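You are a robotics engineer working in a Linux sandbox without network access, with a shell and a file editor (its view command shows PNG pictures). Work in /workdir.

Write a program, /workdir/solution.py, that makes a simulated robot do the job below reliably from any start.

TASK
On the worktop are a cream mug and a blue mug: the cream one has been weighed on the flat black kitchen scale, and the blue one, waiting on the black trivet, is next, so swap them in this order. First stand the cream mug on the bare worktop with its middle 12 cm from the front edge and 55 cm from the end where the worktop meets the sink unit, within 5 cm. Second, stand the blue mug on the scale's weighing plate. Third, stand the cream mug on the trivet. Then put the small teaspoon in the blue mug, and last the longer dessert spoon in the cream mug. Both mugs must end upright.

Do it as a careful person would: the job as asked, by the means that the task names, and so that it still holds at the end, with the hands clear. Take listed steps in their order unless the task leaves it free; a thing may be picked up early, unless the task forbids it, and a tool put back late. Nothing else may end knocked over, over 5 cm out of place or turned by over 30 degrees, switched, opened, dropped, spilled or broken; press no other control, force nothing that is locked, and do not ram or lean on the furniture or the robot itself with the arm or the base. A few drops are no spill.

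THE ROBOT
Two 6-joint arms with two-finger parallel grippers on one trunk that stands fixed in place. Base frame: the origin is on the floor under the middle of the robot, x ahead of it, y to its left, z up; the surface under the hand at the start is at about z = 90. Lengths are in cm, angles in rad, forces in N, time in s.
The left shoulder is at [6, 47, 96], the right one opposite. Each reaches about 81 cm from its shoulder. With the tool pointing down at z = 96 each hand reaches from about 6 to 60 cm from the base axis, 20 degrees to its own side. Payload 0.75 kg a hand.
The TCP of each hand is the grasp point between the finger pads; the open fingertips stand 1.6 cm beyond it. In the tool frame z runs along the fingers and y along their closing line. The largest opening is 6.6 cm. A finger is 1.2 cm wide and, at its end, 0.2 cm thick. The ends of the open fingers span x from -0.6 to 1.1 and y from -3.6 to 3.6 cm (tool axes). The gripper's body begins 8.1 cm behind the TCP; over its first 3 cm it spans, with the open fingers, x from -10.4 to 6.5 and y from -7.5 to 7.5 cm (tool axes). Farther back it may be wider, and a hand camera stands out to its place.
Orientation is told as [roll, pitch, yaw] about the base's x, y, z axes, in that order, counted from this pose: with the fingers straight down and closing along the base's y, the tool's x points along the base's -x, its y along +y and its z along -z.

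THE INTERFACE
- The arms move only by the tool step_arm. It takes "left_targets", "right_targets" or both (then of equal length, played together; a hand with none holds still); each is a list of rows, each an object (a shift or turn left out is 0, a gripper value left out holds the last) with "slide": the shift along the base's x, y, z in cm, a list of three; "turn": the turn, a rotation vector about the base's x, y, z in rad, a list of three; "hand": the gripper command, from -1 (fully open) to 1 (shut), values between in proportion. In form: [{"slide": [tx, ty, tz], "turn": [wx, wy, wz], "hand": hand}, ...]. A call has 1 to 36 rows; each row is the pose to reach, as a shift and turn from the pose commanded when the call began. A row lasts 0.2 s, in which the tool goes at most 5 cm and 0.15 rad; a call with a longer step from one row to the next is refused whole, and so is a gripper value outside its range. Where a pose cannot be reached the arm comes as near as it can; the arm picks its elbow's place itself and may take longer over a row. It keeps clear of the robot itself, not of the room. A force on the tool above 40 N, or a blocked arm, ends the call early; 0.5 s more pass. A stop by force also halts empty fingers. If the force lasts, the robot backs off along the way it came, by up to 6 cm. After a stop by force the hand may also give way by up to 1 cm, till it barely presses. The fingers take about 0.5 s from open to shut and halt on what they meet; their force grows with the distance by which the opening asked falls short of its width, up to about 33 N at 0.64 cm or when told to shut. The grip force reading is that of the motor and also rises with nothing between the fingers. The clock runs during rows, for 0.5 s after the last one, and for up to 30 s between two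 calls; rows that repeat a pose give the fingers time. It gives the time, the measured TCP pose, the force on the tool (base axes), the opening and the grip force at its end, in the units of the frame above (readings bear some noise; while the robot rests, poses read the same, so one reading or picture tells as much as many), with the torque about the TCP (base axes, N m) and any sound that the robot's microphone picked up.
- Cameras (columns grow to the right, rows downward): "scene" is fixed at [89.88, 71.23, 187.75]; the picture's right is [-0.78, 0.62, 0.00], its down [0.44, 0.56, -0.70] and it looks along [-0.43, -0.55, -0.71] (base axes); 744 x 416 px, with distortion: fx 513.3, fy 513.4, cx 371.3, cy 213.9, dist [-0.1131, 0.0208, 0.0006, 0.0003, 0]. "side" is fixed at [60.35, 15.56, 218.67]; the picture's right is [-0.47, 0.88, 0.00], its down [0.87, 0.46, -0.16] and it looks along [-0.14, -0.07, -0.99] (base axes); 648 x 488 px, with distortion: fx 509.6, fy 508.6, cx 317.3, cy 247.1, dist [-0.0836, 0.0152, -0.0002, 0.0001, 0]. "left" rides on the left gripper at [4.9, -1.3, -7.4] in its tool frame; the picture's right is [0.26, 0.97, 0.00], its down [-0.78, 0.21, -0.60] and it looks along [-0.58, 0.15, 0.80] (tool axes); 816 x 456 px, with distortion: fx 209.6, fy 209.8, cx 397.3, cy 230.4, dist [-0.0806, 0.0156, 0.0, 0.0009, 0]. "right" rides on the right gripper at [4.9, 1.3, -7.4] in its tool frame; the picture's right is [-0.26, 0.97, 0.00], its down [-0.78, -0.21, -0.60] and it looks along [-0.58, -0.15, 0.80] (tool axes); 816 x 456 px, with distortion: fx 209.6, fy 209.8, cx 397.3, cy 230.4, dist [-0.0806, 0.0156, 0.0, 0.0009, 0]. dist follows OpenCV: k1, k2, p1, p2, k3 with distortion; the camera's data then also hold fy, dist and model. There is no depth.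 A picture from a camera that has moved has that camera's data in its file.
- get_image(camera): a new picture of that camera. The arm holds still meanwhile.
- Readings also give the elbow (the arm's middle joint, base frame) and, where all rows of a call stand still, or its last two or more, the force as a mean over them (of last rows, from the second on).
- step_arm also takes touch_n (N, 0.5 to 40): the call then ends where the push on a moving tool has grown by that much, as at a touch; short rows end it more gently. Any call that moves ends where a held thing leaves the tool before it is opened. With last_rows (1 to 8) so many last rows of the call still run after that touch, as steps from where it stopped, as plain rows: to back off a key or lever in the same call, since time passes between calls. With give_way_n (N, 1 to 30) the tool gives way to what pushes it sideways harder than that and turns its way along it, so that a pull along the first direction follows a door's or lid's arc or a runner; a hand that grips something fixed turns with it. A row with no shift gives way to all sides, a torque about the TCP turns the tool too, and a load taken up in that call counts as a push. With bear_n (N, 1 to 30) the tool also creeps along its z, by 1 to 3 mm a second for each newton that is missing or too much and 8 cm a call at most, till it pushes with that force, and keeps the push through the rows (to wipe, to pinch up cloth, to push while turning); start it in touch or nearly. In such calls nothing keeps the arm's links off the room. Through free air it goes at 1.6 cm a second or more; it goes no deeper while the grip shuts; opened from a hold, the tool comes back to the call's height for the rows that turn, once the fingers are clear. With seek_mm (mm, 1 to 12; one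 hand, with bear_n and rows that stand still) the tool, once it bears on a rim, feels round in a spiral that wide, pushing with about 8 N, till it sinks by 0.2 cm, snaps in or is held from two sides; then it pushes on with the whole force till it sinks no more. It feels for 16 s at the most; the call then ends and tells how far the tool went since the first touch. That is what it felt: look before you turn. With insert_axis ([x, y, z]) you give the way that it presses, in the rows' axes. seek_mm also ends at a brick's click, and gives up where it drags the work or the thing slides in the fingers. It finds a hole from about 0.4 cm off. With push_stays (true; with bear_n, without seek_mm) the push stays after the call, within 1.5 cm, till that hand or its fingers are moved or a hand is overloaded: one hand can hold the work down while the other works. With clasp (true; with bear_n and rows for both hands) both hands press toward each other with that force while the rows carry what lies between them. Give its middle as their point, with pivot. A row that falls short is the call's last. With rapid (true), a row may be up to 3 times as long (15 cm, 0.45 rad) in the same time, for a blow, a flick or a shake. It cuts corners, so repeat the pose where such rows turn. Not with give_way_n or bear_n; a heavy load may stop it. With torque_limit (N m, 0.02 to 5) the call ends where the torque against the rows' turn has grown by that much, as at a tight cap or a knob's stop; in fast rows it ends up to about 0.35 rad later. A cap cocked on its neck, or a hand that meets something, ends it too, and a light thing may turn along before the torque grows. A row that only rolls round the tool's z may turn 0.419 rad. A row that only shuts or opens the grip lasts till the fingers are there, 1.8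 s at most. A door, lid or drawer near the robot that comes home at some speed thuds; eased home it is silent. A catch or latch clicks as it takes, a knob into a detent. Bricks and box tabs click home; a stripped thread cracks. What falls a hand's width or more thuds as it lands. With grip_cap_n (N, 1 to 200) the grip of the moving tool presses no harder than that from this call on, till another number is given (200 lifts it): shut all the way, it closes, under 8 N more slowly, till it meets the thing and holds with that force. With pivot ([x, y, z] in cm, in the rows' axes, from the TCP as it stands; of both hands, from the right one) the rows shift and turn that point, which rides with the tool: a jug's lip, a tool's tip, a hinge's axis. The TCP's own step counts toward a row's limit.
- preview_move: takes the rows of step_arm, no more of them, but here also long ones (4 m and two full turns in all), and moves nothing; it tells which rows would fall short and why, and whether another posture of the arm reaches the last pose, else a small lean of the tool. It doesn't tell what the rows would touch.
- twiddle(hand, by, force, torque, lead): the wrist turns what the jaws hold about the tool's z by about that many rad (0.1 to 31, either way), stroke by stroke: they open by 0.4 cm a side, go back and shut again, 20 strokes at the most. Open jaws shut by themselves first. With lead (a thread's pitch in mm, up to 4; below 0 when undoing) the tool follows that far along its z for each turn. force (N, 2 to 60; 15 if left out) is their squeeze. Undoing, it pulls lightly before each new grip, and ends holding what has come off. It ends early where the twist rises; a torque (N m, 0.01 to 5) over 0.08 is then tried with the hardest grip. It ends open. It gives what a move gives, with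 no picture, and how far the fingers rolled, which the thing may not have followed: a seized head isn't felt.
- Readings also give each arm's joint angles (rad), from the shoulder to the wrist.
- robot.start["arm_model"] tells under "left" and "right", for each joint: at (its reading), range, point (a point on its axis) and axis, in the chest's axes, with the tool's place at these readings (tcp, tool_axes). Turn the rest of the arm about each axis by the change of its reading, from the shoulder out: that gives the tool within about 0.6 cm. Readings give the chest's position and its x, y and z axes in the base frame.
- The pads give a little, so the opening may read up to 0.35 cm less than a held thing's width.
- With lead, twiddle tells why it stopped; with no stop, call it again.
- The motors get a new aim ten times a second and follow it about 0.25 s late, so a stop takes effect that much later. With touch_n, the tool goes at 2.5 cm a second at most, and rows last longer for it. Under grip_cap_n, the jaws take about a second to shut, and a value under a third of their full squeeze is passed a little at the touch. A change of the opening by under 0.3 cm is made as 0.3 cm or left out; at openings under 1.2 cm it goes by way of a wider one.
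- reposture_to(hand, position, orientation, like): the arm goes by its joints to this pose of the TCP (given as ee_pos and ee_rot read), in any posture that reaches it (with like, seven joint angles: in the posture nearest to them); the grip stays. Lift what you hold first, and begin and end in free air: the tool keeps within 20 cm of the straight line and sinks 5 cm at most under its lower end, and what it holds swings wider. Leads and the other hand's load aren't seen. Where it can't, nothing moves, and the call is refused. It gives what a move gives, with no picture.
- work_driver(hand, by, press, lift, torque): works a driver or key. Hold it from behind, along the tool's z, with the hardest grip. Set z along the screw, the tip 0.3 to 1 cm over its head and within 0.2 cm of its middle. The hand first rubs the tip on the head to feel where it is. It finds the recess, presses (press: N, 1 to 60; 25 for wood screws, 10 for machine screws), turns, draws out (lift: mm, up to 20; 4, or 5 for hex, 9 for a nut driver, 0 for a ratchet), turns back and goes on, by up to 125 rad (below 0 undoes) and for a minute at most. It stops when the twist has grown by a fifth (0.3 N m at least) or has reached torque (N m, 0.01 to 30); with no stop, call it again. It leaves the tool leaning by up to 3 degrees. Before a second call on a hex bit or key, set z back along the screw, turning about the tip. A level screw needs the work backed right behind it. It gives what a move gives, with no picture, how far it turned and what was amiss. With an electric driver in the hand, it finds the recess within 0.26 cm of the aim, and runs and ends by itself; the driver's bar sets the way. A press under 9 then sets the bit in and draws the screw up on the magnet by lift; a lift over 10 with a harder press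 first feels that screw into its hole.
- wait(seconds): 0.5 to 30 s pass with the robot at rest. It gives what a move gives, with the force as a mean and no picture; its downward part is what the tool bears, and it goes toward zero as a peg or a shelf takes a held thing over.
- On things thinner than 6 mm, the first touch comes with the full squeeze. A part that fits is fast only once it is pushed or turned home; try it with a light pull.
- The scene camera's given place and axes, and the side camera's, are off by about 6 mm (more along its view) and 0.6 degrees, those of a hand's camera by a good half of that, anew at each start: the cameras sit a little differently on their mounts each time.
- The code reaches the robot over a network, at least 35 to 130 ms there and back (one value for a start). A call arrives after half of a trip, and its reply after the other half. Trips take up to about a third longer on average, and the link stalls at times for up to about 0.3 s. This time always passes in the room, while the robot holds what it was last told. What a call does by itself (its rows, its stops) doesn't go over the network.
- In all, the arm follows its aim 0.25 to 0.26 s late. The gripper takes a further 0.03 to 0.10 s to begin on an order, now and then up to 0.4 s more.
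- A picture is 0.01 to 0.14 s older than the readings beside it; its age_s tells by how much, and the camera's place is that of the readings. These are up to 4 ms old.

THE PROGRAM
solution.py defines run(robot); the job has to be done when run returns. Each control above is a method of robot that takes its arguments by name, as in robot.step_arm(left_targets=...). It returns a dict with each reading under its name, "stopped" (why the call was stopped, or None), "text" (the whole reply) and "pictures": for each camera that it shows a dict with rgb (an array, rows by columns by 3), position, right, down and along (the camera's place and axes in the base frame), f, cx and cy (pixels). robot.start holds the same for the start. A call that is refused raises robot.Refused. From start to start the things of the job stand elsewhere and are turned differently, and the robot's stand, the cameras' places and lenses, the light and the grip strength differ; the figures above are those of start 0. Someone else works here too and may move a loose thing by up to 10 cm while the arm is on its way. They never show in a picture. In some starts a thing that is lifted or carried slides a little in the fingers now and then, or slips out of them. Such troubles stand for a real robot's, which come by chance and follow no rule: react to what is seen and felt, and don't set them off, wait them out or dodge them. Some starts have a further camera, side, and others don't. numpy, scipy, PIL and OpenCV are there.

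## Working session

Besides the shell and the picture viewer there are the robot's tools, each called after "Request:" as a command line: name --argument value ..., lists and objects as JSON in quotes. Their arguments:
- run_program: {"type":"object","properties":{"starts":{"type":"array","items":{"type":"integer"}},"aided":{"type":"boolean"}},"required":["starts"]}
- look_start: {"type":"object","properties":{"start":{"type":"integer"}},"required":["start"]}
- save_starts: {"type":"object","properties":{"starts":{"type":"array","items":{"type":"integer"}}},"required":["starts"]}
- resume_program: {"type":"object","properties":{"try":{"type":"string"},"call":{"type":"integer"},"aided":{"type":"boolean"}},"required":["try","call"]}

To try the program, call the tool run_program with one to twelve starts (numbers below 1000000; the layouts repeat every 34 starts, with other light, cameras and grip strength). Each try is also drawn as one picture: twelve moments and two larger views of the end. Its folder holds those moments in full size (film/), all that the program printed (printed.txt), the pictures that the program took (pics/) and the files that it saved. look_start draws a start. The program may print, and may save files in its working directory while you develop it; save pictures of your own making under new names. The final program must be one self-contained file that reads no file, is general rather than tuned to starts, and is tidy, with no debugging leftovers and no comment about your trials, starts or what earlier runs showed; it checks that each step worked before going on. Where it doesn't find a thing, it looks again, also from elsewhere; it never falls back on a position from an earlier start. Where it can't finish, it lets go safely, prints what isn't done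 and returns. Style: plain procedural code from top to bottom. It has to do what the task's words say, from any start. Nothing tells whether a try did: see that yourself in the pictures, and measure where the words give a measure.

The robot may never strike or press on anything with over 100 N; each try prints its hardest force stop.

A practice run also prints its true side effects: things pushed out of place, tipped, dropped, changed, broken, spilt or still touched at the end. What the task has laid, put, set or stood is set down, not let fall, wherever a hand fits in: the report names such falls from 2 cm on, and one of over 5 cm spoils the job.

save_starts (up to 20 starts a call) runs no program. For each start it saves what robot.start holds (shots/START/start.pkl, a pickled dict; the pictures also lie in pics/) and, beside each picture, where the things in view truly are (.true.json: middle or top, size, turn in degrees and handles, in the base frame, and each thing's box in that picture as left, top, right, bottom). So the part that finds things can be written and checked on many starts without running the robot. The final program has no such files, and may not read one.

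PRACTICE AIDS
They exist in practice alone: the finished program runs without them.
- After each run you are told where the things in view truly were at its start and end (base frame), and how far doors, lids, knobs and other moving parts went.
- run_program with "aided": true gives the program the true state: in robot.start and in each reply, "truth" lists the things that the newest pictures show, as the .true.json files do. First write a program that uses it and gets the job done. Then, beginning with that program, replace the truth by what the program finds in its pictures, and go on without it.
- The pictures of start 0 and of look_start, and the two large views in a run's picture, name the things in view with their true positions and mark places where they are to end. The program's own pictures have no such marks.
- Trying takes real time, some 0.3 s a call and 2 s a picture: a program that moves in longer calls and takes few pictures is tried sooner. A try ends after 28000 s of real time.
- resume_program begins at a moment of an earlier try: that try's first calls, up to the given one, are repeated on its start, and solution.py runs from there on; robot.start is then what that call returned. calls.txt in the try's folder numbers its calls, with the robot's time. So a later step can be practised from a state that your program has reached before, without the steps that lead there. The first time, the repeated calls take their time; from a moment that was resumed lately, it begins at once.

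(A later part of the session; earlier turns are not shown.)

View /workdir/v/a.png

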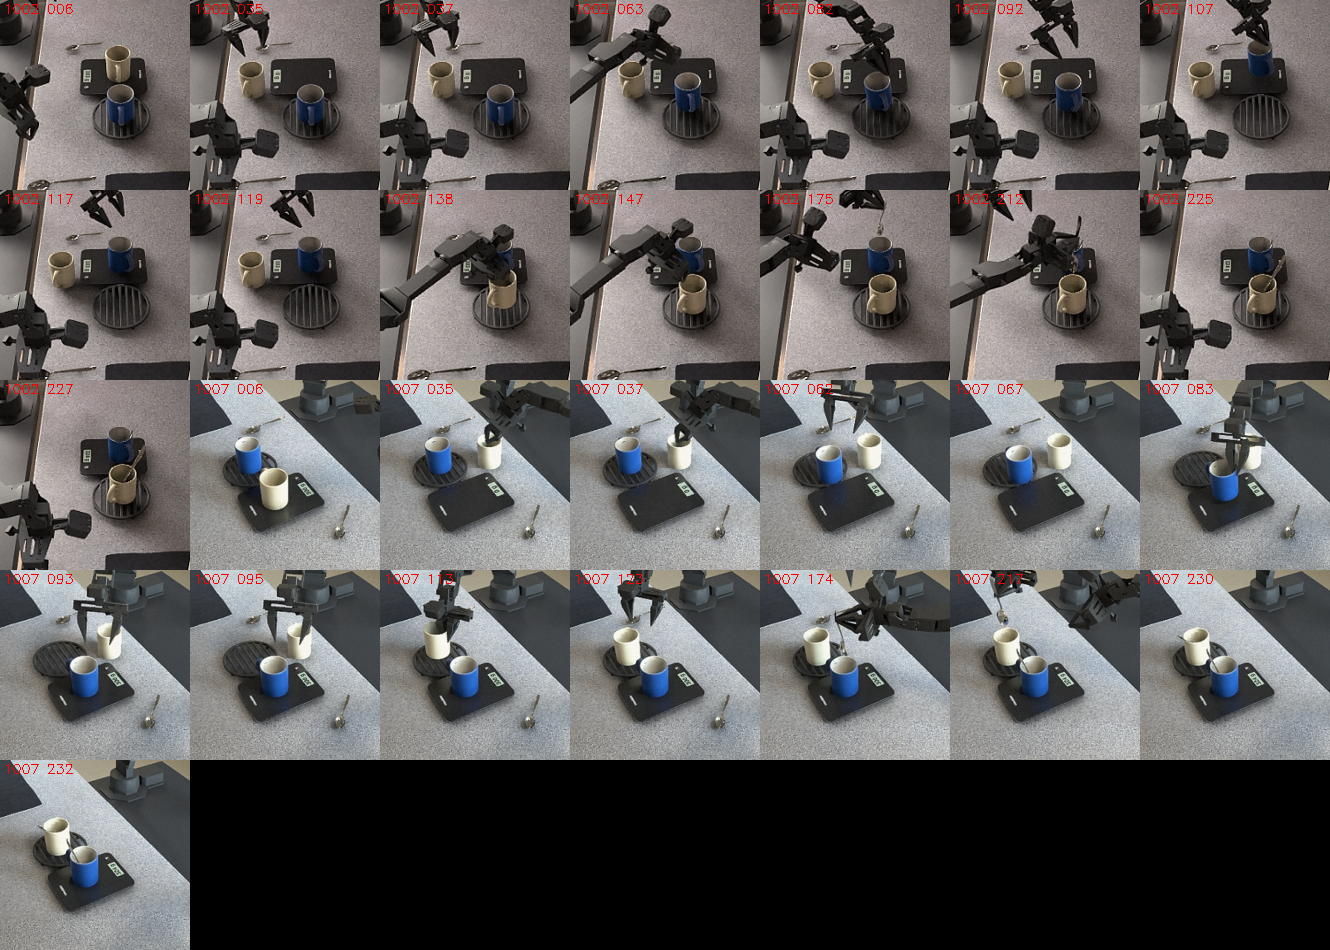

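```bash
cd /workdir && wc -l solution.py && python dev/lint.py; md5sum solution.py; ls -la solution.py; ls -d tries/034* 2>/dev/null | head -20; ls; grep -nE "open\(|truth|imwrite|\.save\(|pickle" solution.py
```

```text
1512 solution.py
unused top ['run']
['turn', 'left', 'down', 'text', 'standing the cream mug on the worktop', 'ij', 'putting the teaspoon in the blue mug', 'putting the dessert spoon in the cream mug', 'checking that the mugs still stand right', 'standing the blue mug on the scale', 'standing the cream mug on the trivet', 'point', 'cx', 'cy', 'axis', 'slide', 'fy', 'finding the things', 'chest position', 'along', 'the place on the worktop is not free', 'force']
1512 lines
cc4074c9adc7d7b1b9a5cd610645daf3  solution.py
-rw-r--r-- 1 agent agent 74261 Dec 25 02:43 solution.py
__pycache__
cache
dev
pics
runs
shots
solution.py
src
src_bak1
src_bak2
src_bak3
src_bak4
src_bak5
src_bak6
start0
v
```

```bash
cd /workdir && sed -n 1,520p solution.py
```

```text
"""Swap two mugs between a kitchen scale and a trivet, then put a spoon in each.

The speckle of the worktop serves as a map: every hand picture is matched to it, which
gives the true pose of the hand and calibrates the arm. Things are found by fitting their
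shapes to the pictures. Mugs are carried by a pinch on the rim, spoons by the handle's end.
Lengths are in cm and angles in rad, in the base frame.
"""
import re
from contextlib import suppress

import cv2
import numpy as np
from scipy.ndimage import maximum_filter1d
from scipy.optimize import least_squares
from scipy.spatial.transform import Rotation

HANDS = ("left", "right")
UP = np.array([0.0, 0.0, 1.0])
TOP = 90.0                          # height of the worktop
AREA = (14, 92, -70, 76)            # mapped part of its plane: x from, x to, y from, y to
CELL = 0.2                          # cell size of the speckle map

JOINTS = [0, 1, 3, 4, 5, 6]         # the readings that belong to real joints
TOOL_DOWN = np.diag([-1.0, 1.0, -1.0])
FULL_OPENING = 6.6
FINGERTIP = 1.6                     # how far the fingers stand beyond the grasp point
FINGER_OUTLINE = np.array([[0.94, 4.32, -0.5], [0.52, 3.33, 1.6], [-0.45, 3.3, 1.6], [-0.82, 3.3, -0.5]])
FINGER = np.array([[[0.8, -0.15, 1.8], [-0.8, -0.15, 1.8], [-0.8, 0.5, 1.8], [0.8, 0.5, 1.8]],
                   [[2.9, -0.15, -8.5], [-3.8, -0.15, -8.5], [-3.8, 4.6, -8.5], [2.9, 4.6, -8.5]]])     # as a wedge
GRIPPER = np.array([[0, -3.5, -4.5, 2.0], [0, 3.5, -4.5, 2.0], [0, -5.5, -9.6, 2.4], [0, 5.5, -9.6, 2.4],
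                    [4.9, 0, -8.3, 2.8], [-7.6, 0, -10.5, 3.2], [-11, 0, -13.5, 3.6], [-3, 0, -10, 2.6],
                    [0, 0, -15, 3.5], [0, 0, -20, 3.5], [0, 0, 0, 1.6]])       # as balls: x, y, z in the tool, radius
SAFE_HEIGHT = 114.0                 # at which a hand clears the mugs and the spoons in them

MUGS = ("cream mug", "blue mug")
MUG_RADIUS, MUG_WALL, MUG_HEIGHT, MUG_FLOOR, MUG_HANDLE = 3.9, 0.4, 9.5, 1.0, 7.7
MUG_MIDDLE = 0.9                    # from its axis toward its handle
STANDS = ("scale", "trivet")
STAND_HEIGHT = 1.8
CARRYING_HEIGHT = 94.2              # of a mug's foot
SCALE_BODY = np.array([[-12.8, -8.5], [9.2, 8.5]])             # corners, from the middle of its plate
TRIVET_RADIUS = 9.0
SPOONS = {"dessert spoon": 18.9, "teaspoon": 14.0}             # their lengths
SPOON_GRIP = 11.8                   # from the tip of the bowl
HANDLE_WIDTH = 0.82                 # as the fingers read it there
PARKING = (12.0, 55.0)              # from the front edge and from the sink end


class Trouble(Exception):
    """A step cannot be done."""


# ---------------------------------------------------------------- geometry and cameras

def turn(vector):
    return Rotation.from_rotvec(vector).as_matrix()


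def turn_of(matrix):
    return Rotation.from_matrix(matrix).as_rotvec()


def level(angle):
    """Level unit vector(s) at this heading."""
    return np.stack([np.cos(angle), np.sin(angle), np.zeros_like(angle)], -1)


def wrap(angle):
    return (angle + np.pi) % (2 * np.pi) - np.pi


def at_height(xy, z):
    xy = np.asarray(xy, float)[..., :2]
    return np.concatenate([xy, np.full(xy.shape[:-1] + (1,), z)], -1)


def length(vectors):
    return np.linalg.norm(vectors, axis=-1)


def unit(vectors):
    return vectors / length(vectors)[..., None]


def blur(image, sigma):
    return cv2.GaussianBlur(image, (0, 0), sigma)


def sample(image, pixels):
    """Values of an image at an array of (column, row) positions."""
    grid = pixels.reshape(len(pixels), -1, 2).astype(np.float32)
    values = cv2.remap(image, grid, None, cv2.INTER_LINEAR, borderMode=cv2.BORDER_REPLICATE)
    return values.reshape(pixels.shape[:-1] + image.shape[2:])


def climb(score, guesses, spread, rounds=7, tries=150):
    """Maximise a vectorised score by a narrowing random search from some guesses. Gives the place and its score."""
    random = np.random.default_rng(0)
    best, spread = np.atleast_2d(guesses), np.array(spread, float)
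    for _ in range(rounds):
        around = np.resize(best, (tries + 8 * len(best), len(spread)))
        trials = np.r_[best, around + spread * random.standard_normal(around.shape)]
        scores = score(trials)
        best, spread = trials[np.argsort(-scores)[:len(best) // 3 + 1]], spread * 0.6
    return best[0], scores.max()


def camera_of(picture):
    u, _, vt = np.linalg.svd(np.array([picture["right"], picture["down"], picture["along"]], float))
    return {"rgb": np.ascontiguousarray(picture["rgb"], np.uint8), "axes": u @ vt,
            "position": np.array(picture["position"], float),
            "focal": np.array([picture["f"], picture.get("fy", picture["f"])], float),
            "centre": np.array([picture["cx"], picture["cy"]], float),
            "dist": np.array(picture.get("dist", np.zeros(5)), float)}


def shifted(camera, change):
    """The camera turned by change[:3] and moved by change[3:]."""
    return dict(camera, axes=camera["axes"] @ turn(change[:3]).T, position=camera["position"] + change[3:])


def project(camera, points):
    local = (points - camera["position"]) @ camera["axes"].T
    depth = np.maximum(local[..., 2], 1e-3)
    x, y = local[..., 0] / depth, local[..., 1] / depth
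    k1, k2, p1, p2, k3 = camera["dist"]
    r2 = np.minimum(x * x + y * y, 9.0)
    gain = 1 + r2 * (k1 + r2 * (k2 + r2 * k3))
    bent = np.stack([x * gain + 2 * p1 * x * y + p2 * (r2 + 2 * x * x),
                     y * gain + 2 * p2 * x * y + p1 * (r2 + 2 * y * y)], -1)
    return np.clip(bent * camera["focal"] + camera["centre"], -3000, 3000)


def in_picture(camera, pixels):
    rows, columns = camera["rgb"].shape[:2]
    return ((pixels > 1) & (pixels < [columns - 2, rows - 2])).all(-1)


def on_worktop(position, rays):
    return position[:2] + rays[..., :2] * (TOP - position[2]) / np.minimum(rays[..., 2:], -1e-3)


def grid_of(box, cell, z):
    """Middles of the cells of a level box; rows run along x and columns along y."""
    xs = np.arange(box[0] + cell / 2, box[1], cell)
    ys = np.arange(box[2] + cell / 2, box[3], cell)
    return at_height(np.stack(np.meshgrid(xs, ys, indexing="ij"), -1), z)


def gray_of(camera):
    return cv2.cvtColor(camera["rgb"], cv2.COLOR_RGB2GRAY).astype(np.float32)


# ---------------------------------------------------------------- true camera poses from the speckle

def speckle(camera, box):
    """The fine pattern of the worktop as seen from above, at unit contrast; zero out of view."""
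    pixels = project(camera, grid_of(box, CELL / 2, TOP))
    image = cv2.resize(sample(gray_of(camera), pixels), None, fx=0.5, fy=0.5, interpolation=cv2.INTER_AREA)
    fine = blur(image, 0.6) - blur(image, 2.0)
    return fine / np.sqrt(blur(fine * fine, 3) + 0.7) * in_picture(camera, pixels[::2, ::2])


def speckle_matches(camera, chart, leeway, box, spacing=3.0):
    """Patches of a picture: where its pose puts them, where the map has them, and how well they match."""
    pattern = speckle(camera, box)
    size, margin, stride = round(5.0 / CELL), round(leeway / CELL), round(spacing / CELL)
    chart = np.pad(chart, margin)[round((box[0] - AREA[0]) / CELL):, round((box[2] - AREA[2]) / CELL):]
    found = []
    for i in range(0, pattern.shape[0] - size, stride):
        for j in range(0, pattern.shape[1] - size, stride):
            patch = pattern[i:i + size, j:j + size]
            if patch.std() < 0.6 or not patch.all():
                continue
            window = chart[i:i + size + 2 * margin, j:j + size + 2 * margin]
            fit = cv2.matchTemplate(window, patch, cv2.TM_CCORR) / (patch.size * patch.std())
            _, peak, _, (column, row) = cv2.minMaxLoc(fit)
            if peak < 0.36 or min(row, column) == 0 or max(row, column) == 2 * margin:
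                continue
            near = fit[row - 1:row + 2, column - 1:column + 2]
            skew = (near[2, 0] + near[0, 2] - near[2, 2] - near[0, 0]) / 4
            bend = np.array([[2 * peak - near[0, 1] - near[2, 1], skew], [skew, 2 * peak - near[1, 0] - near[1, 2]]])
            if np.linalg.eigvalsh(bend)[0] < 0.06 * peak:
                continue
            fraction = np.linalg.solve(bend, [near[2, 1] - near[0, 1], near[1, 2] - near[1, 0]]) / 2
            seen = np.array([box[0], box[2]]) + (np.array([i, j]) + size / 2) * CELL
            found.append([*seen, *(seen + (np.array([row, column]) - margin + fraction) * CELL), peak])
    found = np.array(found).reshape(-1, 5)
    return found[:, :2], found[:, 2:4], found[:, 4]


def box_seen(camera):
    """The part of the map that is near enough to a camera for its speckle to show."""
    x, y = np.round(camera["position"][:2])
    reach = 200 if camera["position"][2] > TOP + 60 else 45
    return max(AREA[0], x - reach), min(AREA[1], x + reach), max(AREA[2], y - reach), min(AREA[3], y + reach)


def slant_noise(rays):
    """Relative uncertainty of a point on the worktop that is seen along these rays."""
    return (0.6 + 0.25 * (length(rays) / rays[:, 2]) ** 2)[:, None]


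def register(camera, chart, leeways):
    """The camera at the pose where its picture matches the map, or None."""
    random = np.random.default_rng(0)
    prior = 1 / np.repeat([0.08, 1.5], 3)
    change = np.zeros(6)
    for leeway in leeways:
        current = shifted(camera, change)
        seen, true, quality = speckle_matches(current, chart, leeway, box_seen(camera))
        if len(seen) < 6:
            return None
        rays = at_height(seen, TOP) - current["position"]
        noise, rays = slant_noise(rays), rays @ turn(change[:3])

        def miss(x):
            return (on_worktop(camera["position"] + x[3:], rays @ turn(x[:3]).T) - true) / noise

        error = miss(change)
        slope = np.stack([(miss(change + 1e-4 * v) - error) / 1e-4 for v in np.eye(6)], -1)
        triples = random.choice(len(seen), (400, 3), p=quality ** 4 / (quality ** 4).sum())
        a, b = slope[triples].reshape(-1, 6, 6) / 0.1, error[triples].reshape(-1, 6, 1) / 0.1
        steps = -np.linalg.solve(a.mT @ a + np.diag(prior ** 2), a.mT @ b + (prior ** 2 * change)[:, None])[..., 0]
        tolerance = 0.15 + 0.05 * leeway
        left = length(error + np.einsum("nij,kj->kni", slope, steps))
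        best = np.argmax(np.maximum(1 - (left / tolerance) ** 2, 0) @ quality)
        good, change = left[best] < tolerance, change + steps[best]
        for _ in range(2):
            fit = least_squares(lambda x: np.r_[miss(x)[good].ravel() / 0.05, x * prior], change, loss="soft_l1")
            change = fit.x
            good = length(miss(change)) < tolerance
    if good.sum() < max(12, 0.5 * len(good)):
        return None
    return dict(shifted(camera, change), doubt=4 * np.linalg.inv(fit.jac.T @ fit.jac))


def adjust_together(given, tools):
    """Poses of all cameras at which their views of the worktop agree and stray least from those given."""
    changes = {name: np.zeros(6) for name in given}
    for leeways in ((6, 1.6), (0.8,)):
        scene = shifted(given["scene"], changes["scene"])
        chart, pairs = speckle(scene, AREA), {}
        for name in sorted(set(given) - {"scene"}):
            camera = register(shifted(given[name], changes[name]), chart, leeways)
            if camera is None:
                continue
            changes[name] = np.r_[turn_of(camera["axes"].T @ given[name]["axes"]),
                                  camera["position"] - given[name]["position"]]
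            seen, true, _ = speckle_matches(camera, chart, 0.8, box_seen(camera), 3.0 if name in tools else 5.0)
            good = length(seen - true) < 0.35
            own = at_height(seen[good], TOP) - camera["position"]
            other = at_height(true[good], TOP) - scene["position"]
            pairs[name] = own @ turn(changes[name][:3]), other @ turn(changes["scene"][:3]), 0.03 * slant_noise(own)
        names = ["scene", *pairs]

        def misses(vector):
            trial = dict(zip(names, vector.reshape(-1, 6)))
            place = {name: given[name]["position"] + trial[name][3:] for name in names}
            size = (place["scene"][2] - TOP) / (scene["position"][2] - TOP)
            parts = []
            for name, (own, other, noise) in pairs.items():
                gap = (on_worktop(place[name], own @ turn(trial[name][:3]).T)
                       - on_worktop(place["scene"], other @ turn(trial["scene"][:3]).T))
                parts.append((gap / noise / size).ravel())
            for name, x in trial.items():
                if name in tools:
                    lever = tools[name] - given[name]["position"]
                    parts += [x[:3] / 0.05, (x[3:] + turn(x[:3]) @ lever - lever) / 0.4]
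                else:
                    parts += [x[:3] / 0.007, given[name]["axes"] @ x[3:] / [0.5, 0.5, 0.9]]
            return np.concatenate(parts)

        fit = least_squares(misses, np.concatenate([changes[name] for name in names]), loss="soft_l1", f_scale=2,
                            x_scale=np.tile(np.repeat([0.01, 1], 3), len(names)))
        changes.update(zip(names, fit.x.reshape(-1, 6)))
    return {name: shifted(given[name], changes[name]) for name in names}


# ---------------------------------------------------------------- the arms

def new_arm(start, hand):
    """Model and state of an arm.

    errors holds six joint offsets and the turn and shift of the camera on its mount, then a shift of the map.
    grip is the true grasp point in the frame of the tool that carries the camera.
    """
    model, chest = start["arm_model"][hand], np.array(start["chest position"], float)
    axes = np.array(model["axis"], float)[JOINTS]
    arm = {"at": np.array(model["at"])[JOINTS], "range": np.array(model["range"])[JOINTS],
           "axes": axes / length(axes)[:, None], "points": np.array(model["point"])[JOINTS] + chest,
           "tcp": np.array(model["tcp"]) + chest,
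           "tool": Rotation.from_matrix(np.array(model["tool_axes"]).T).as_matrix(),
           "errors": np.zeros(15), "doubt": np.diag(np.repeat([0.012, 0.05, 0.006, 0.3, 0.3], 3) ** 2),
           "grip": np.zeros(3), "fingertips": [], "lag bias": np.zeros((2, 6)), "load": 0.0, "adrift": 0}
    arm["shoulder"] = arm["points"][1]
    take_reading(arm, start, hand)
    arm["command"] = arm["joints"] + lag_limits(arm, arm["joints"]).mean(0)
    camera = camera_of(start["pictures"][hand])
    position, rotation = chain(arm, arm["joints"])[:2]
    arm["mount"] = rotation.T @ (camera["position"] - position), camera["axes"] @ rotation
    return arm


def take_reading(arm, reply, hand):
    arm["joints"] = np.array(reply[hand + "_joint angles"], float)[JOINTS]
    arm["opening"] = reply[hand + "_width"]


def chain(arm, joints):
    """Position and rotation of the tool, and axes and points of the joints, by the nominal model."""
    rotation, shift, axes, points = np.eye(3), np.zeros(3), [], []
    for axis, point, swing in zip(arm["axes"], arm["points"], turn(arm["axes"] * (joints - arm["at"])[:, None])):
        axes.append(rotation @ axis)
        points.append(rotation @ point + shift)
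        shift, rotation = shift + rotation @ (point - swing @ point), rotation @ swing
    return rotation @ arm["tcp"] + shift, rotation @ arm["tool"], np.array(axes), np.array(points)


def true_chain(arm, joints, point):
    """As chain, but calibrated, and for a given point of the tool."""
    errors = arm["errors"]
    position, rotation, axes, points = chain(arm, joints + errors[:6])
    position = position + rotation @ errors[9:12] + errors[12:]
    rotation = rotation @ turn(errors[6:9])
    return position + rotation @ point, rotation, axes, points


def pose(arm):
    """True position of the grasp point and true rotation of the tool."""
    return true_chain(arm, arm["joints"], arm["grip"])[:2]


def solve(arm, position, rotation, joints):
    """Joint readings near the given ones that put the grasp point at this pose, and by how much they miss it.

    A nearly straight wrist would have to whirl to swing sideways; there the forearm stays unrolled instead.
    """
    low, high = joint_limits(arm)
    for _ in range(40):
        here, turned, axes, points = true_chain(arm, joints, arm["grip"])
        bent, sideways = np.clip(abs(joints[4]) / 0.3 - 0.6, 0, 1), np.cross(axes[4], axes[5])
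        basis = 20 * np.array([axes[4], axes[5], np.copysign(bent, sideways @ axes[3]) * sideways])
        miss = np.r_[position - here, basis @ turn_of(rotation @ turned.T)]
        slope = np.vstack([np.cross(axes, here - points).T, basis @ axes.T])
        miss[5] -= 20 * (1 - bent) * joints[3]
        slope[5, 3] += 20 * (1 - bent)
        if length(miss) < 0.01:
            break
        stiffness = slope.T @ slope + np.diag([0.5, 0.5, 0.5, 8, 0.5, 8])
        at_limit = np.where(np.linalg.solve(stiffness, slope.T @ miss) < 0, joints <= low, joints >= high)
        change = np.linalg.solve(stiffness + np.diag(1e8 * at_limit), slope.T @ miss)
        joints = np.clip(joints + np.clip(change, -0.3, 0.3), low, high)
    return joints, max(length(miss[:3]), length(miss[3:]) / 4)


def joint_limits(arm):
    """Limits with a margin. The elbow keeps a bend, as friction reads as a large force on a stretched arm."""
    low, high = arm["range"][:, 0] + 0.02, arm["range"][:, 1] - 0.02
    low[2] = 0.8
    return low, high


def heading_to(arm, point):
    return np.arctan2(point[1] - arm["shoulder"][1], point[0] - arm["shoulder"][0])


def reach_to(arm, point):
    return length(point[:2] - arm["shoulder"][:2])


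def facing(arm, point, tilt, roll=0.0):
    """Rotation of a tool at this point whose fingers lean outward by tilt from straight down."""
    return turn(UP * heading_to(arm, point)) @ turn([0, -tilt, 0]) @ turn(UP * roll) @ TOOL_DOWN


def posture(arm, position, rotation):
    """Joint readings for a pose, with the elbow up and the forearm unrolled, and their miss."""
    heading = heading_to(arm, position)
    local = turn(-UP * heading) @ rotation
    tilt = np.arctan2(local[0, 2], -local[2, 2])
    roll = turn_of(turn([0, tilt, 0]) @ local @ TOOL_DOWN)[2]
    sign = np.sign(arm["axes"][:, 2])
    guess = np.array([heading * sign[0], 0.2, 1.3, 0, np.pi - 1.5 - tilt, roll * sign[5]])
    guess[3:] -= arm["errors"][3:6]
    return solve(arm, position, rotation, guess)


def can_reach(arm, position, rotation):
    return posture(arm, position, rotation)[1] < 0.15


def lag_limits(arm, joints):
    """How far each joint's command must lead it to move it backward (row 0) or forward (row 1).

    Friction holds the shoulder and the elbow back in proportion to the weight that they lift.
    """
    position, _, _, points = chain(arm, joints)
    tool, elbow, wrist = (reach_to(arm, point) for point in (position, points[2], points[4]))
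    elbow = np.copysign(elbow, joints[1] + 0.2)
    limits = np.array([[-1.5, -0.75 * (tool + wrist) / 2, -0.62 * ((tool + wrist) / 2 - elbow), -3, -5, -5],
                       [1.5, 2, 1, 3, 5, 5]])
    limits[:, [1, 2, 4]] -= arm["load"] * np.array([[0.25], [0.1]]) * [tool, tool - elbow, 3 * (tool - wrist)]
    return limits / 1000 + arm["lag bias"]


def path_to(arm, position, rotation, speed):
    """Joint readings, one set a row, on an easy way round the shoulder to a pose."""
    start, here = arm["joints"], pose(arm)[0]
    goal = posture(arm, position, rotation)[0]
    swing = turn_of(rotation @ pose(arm)[1].T)
    count = int(1.5 * max(length(position - here) / speed, np.abs(goal - start).max() / (0.06 * speed),
                          length(swing) / (0.035 * speed))) + 1
    first, last = (np.array([heading_to(arm, p), reach_to(arm, p), p[2]]) for p in (here, position))
    path = []
    for share in (1 - np.cos(np.linspace(0, np.pi, count + 1)[1:-1])) / 2:
        heading, reach, z = first + share * (last - first)
        between = start + share * (goal - start)
        point = at_height(arm["shoulder"] + reach * level(heading), z)
        path.append(solve(arm, point, true_chain(arm, between, arm["grip"])[1], between)[0])
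    return path + [goal]


def commands_for(arm, path):
    """Joint commands that make the soft joints follow a path."""
    commands, before = [], arm["joints"]
    lag = np.clip(arm["command"] - before, *(lag_limits(arm, before) + [[-0.006], [0.006]]))
    for joints in path:
        limits, change = lag_limits(arm, joints), joints - before
        moving = np.abs(change) > 0.002
        lag = np.where(moving, np.where(change > 0, limits[1], limits[0]), lag)
        before = np.where(moving, joints, before)
        commands.append(before + lag)
    return commands + commands[-1:]


def step(world, hand, rows):
    """Play rows on one arm and note the readings. Gives the reply."""
    reply, arm = world["robot"].step_arm(**{hand + "_targets": rows}), world["arms"][hand]
    for name in HANDS:
        take_reading(world["arms"][name], reply, name)
    if reply["stopped"]:
        arm["command"], arm["adrift"] = arm["joints"], 2
    return reply


def play(world, hand, commands):
    """Send joint commands as rows of an allowed length. Gives why the arm stopped early, or None."""
    arm = world["arms"][hand]
    queue = [arm["command"]]
    for command in commands:
        (p0, r0), (p1, r1) = chain(arm, queue[-1])[:2], chain(arm, command)[:2]
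        parts = int(max(length(p1 - p0) / 4.5, length(turn_of(r1 @ r0.T)) / 0.135)) + 1
        queue += list(np.linspace(queue[-1], command, parts + 1)[1:])
    for first in range(1, len(queue), 36):
        origin, base = chain(arm, arm["command"])[:2]
        part = queue[first:first + 36]
        arm["command"] = part[-1]
        reply = step(world, hand, [{"slide": (p - origin).tolist(), "turn": turn_of(r @ base.T).tolist()}
                                   for p, r, _, _ in (chain(arm, command) for command in part)])
        short = re.search(r"out of reach.*?row (\d+)", reply["text"])
        if short and not reply["stopped"]:
            arm["command"], arm["adrift"] = part[min(int(short[1]), len(part)) - 1], 1
        if short or reply["stopped"]:
            return reply["stopped"] or "fell short"
    return None


def follow(world, hand, path, free):
    """Run along a path. Gives why the arm stopped early, or None.

    Where a free move ends tells how the joints lag or, after a stop, what the robot takes to be commanded.
    """
    arm = world["arms"][hand]
    approach = path[-1] - ([arm["joints"]] + path)[int(0.6 * len(path))]
    stopped = play(world, hand, commands_for(arm, path))
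    if stopped or not free:
        return stopped
    if arm["adrift"]:
        arm["command"], arm["adrift"] = arm["command"] + arm["joints"] - path[-1], arm["adrift"] - 1
        return None
    surprise = np.clip(arm["command"] - arm["joints"] - lag_limits(arm, arm["joints"]), -0.015, 0.015)
    for joint in (0, 1, 2, 4):
        if abs(approach[joint]) > 0.002:
            side = int(approach[joint] > 0)
            arm["lag bias"][side, joint] += 0.7 * surprise[side, joint]
    return None


def move(world, hand, position, rotation, speed=3.5, within=None, free=True):
    """Bring the grasp point to a true pose; with within, correct till it is that near.

    free is False where the way may end against something. An arm that fell short of a row, or that friction
    has stopped far out, goes on more slowly. Gives why the arm stopped early, or None.
    """
    arm = world["arms"][hand]
    for _ in range(4):
        stopped = follow(world, hand, path_to(arm, position, rotation, speed), free)
        if stopped == "fell short" or stopped and "force" in stopped and arm["joints"][2] < 1.1 and speed > 0.6:
            speed /= 2
        elif stopped or within is None or length(pose(arm)[0] - position) < within:
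            break
    return stopped


def ease(world, hand, share=1.0):
    """Leave an arm where it is, but stop it from pushing on what it touches. With a small share it stays in touch."""
    arm = world["arms"][hand]
    limits = lag_limits(arm, arm["joints"])
    limits += share * ([0.6, 0.4] @ limits - limits)
    play(world, hand, [np.clip(arm["command"], *(arm["joints"] + limits))])


def set_opening(world, hand, *openings):
    """Take the fingers through these openings. If they are cut short, the arm eases its push and they go on."""
    for _ in range(4):
        reply = step(world, hand, [{"hand": 1 - 2 * opening / FULL_OPENING} for opening in openings])
        if not reply["stopped"] and world["arms"][hand]["opening"] > openings[-1] - 0.6:
            return
        ease(world, hand)
```

```bash
cd /workdir && ls -d runs/034*; ls runs/$(ls runs | grep ^034 | head -1); for f in $(find runs/034* -name "solution.py"); do md5sum $f; done | awk '{print $1}' | sort | uniq -c; head -12 runs/$(ls runs | grep ^034 | grep 1002)/calls.txt; for d in runs/034*; do [ -d $d ] && { echo "== $d: $(wc -l < $d/calls.txt) calls"; cat $d/printed.txt; grep -iE "stop|left the|slip|thud|sound" $d/calls.txt | cut -c1-220; }; done
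```

```text
runs/034_start1000
runs/034_start1001
runs/034_start1002
runs/034_start1003
runs/034_start1004
runs/034_start1005
runs/034_start1006
runs/034_start1007
runs/034_start1008
runs/034_start1009
runs/034_start1010
runs/034_start1011
calls.txt
film
film.png
pics
printed.txt
solution.py
     12 cc4074c9adc7d7b1b9a5cd610645daf3
1 10.4 s step_arm
2 10.5 s get_image
3 13.9 s step_arm
4 14.0 s get_image
5 18.5 s get_image
6 18.6 s get_image
7 21.9 s step_arm
8 22.7 s step_arm
9 25.4 s step_arm
10 27.2 s step_arm
11 27.3 s get_image
12 29.5 s step_arm
== runs/034_start1000: 174 calls
== runs/034_start1001: 186 calls
== runs/034_start1002: 202 calls
== runs/034_start1003: 162 calls
== runs/034_start1004: 166 calls
== runs/034_start1005: 155 calls
== runs/034_start1006: 189 calls
== runs/034_start1007: 206 calls
== runs/034_start1008: 160 calls
== runs/034_start1009: 157 calls
== runs/034_start1010: 160 calls
== runs/034_start1011: 174 calls
```

```bash
cd /workdir && python dev/chk.py 034 2>/dev/null || (cd dev && python chk.py 034)
```

```text
1000 ['ST', 'wT', 'wS', 'TS'] [2.4 3.3]
1001 ['ST', 'wT', 'ww', 'wS', 'TS'] [2.5 3.1]
1002 ['ST', 'wT', 'ww', 'wS', 'TS'] [2.3 3.3]
1003 ['ST', 'wT', 'wS', 'TS'] [2.7 3.6]
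1004 ['ST', 'wT', 'wS', 'TS'] [2.8 3.3]
1005 ['ST', 'wS', 'TS'] [0.2 2. ]
1006 ['ST', 'wT', 'ww', 'wS', 'TS'] [2.7 3.2]
1007 ['ST', 'wT', 'ww', 'wS', 'TS'] [0.5 2.3]
1008 ['ST', 'wT', 'wS', 'TS'] [2.6 2.4]
1009 ['ST', 'wT', 'wS', 'TS'] [0.4 2.3]
1010 ['ST', 'wT', 'wS', 'TS'] [0.6 2. ]
1011 ['ST', 'wT', 'wS', 'TS'] [0.6 2.4]
```

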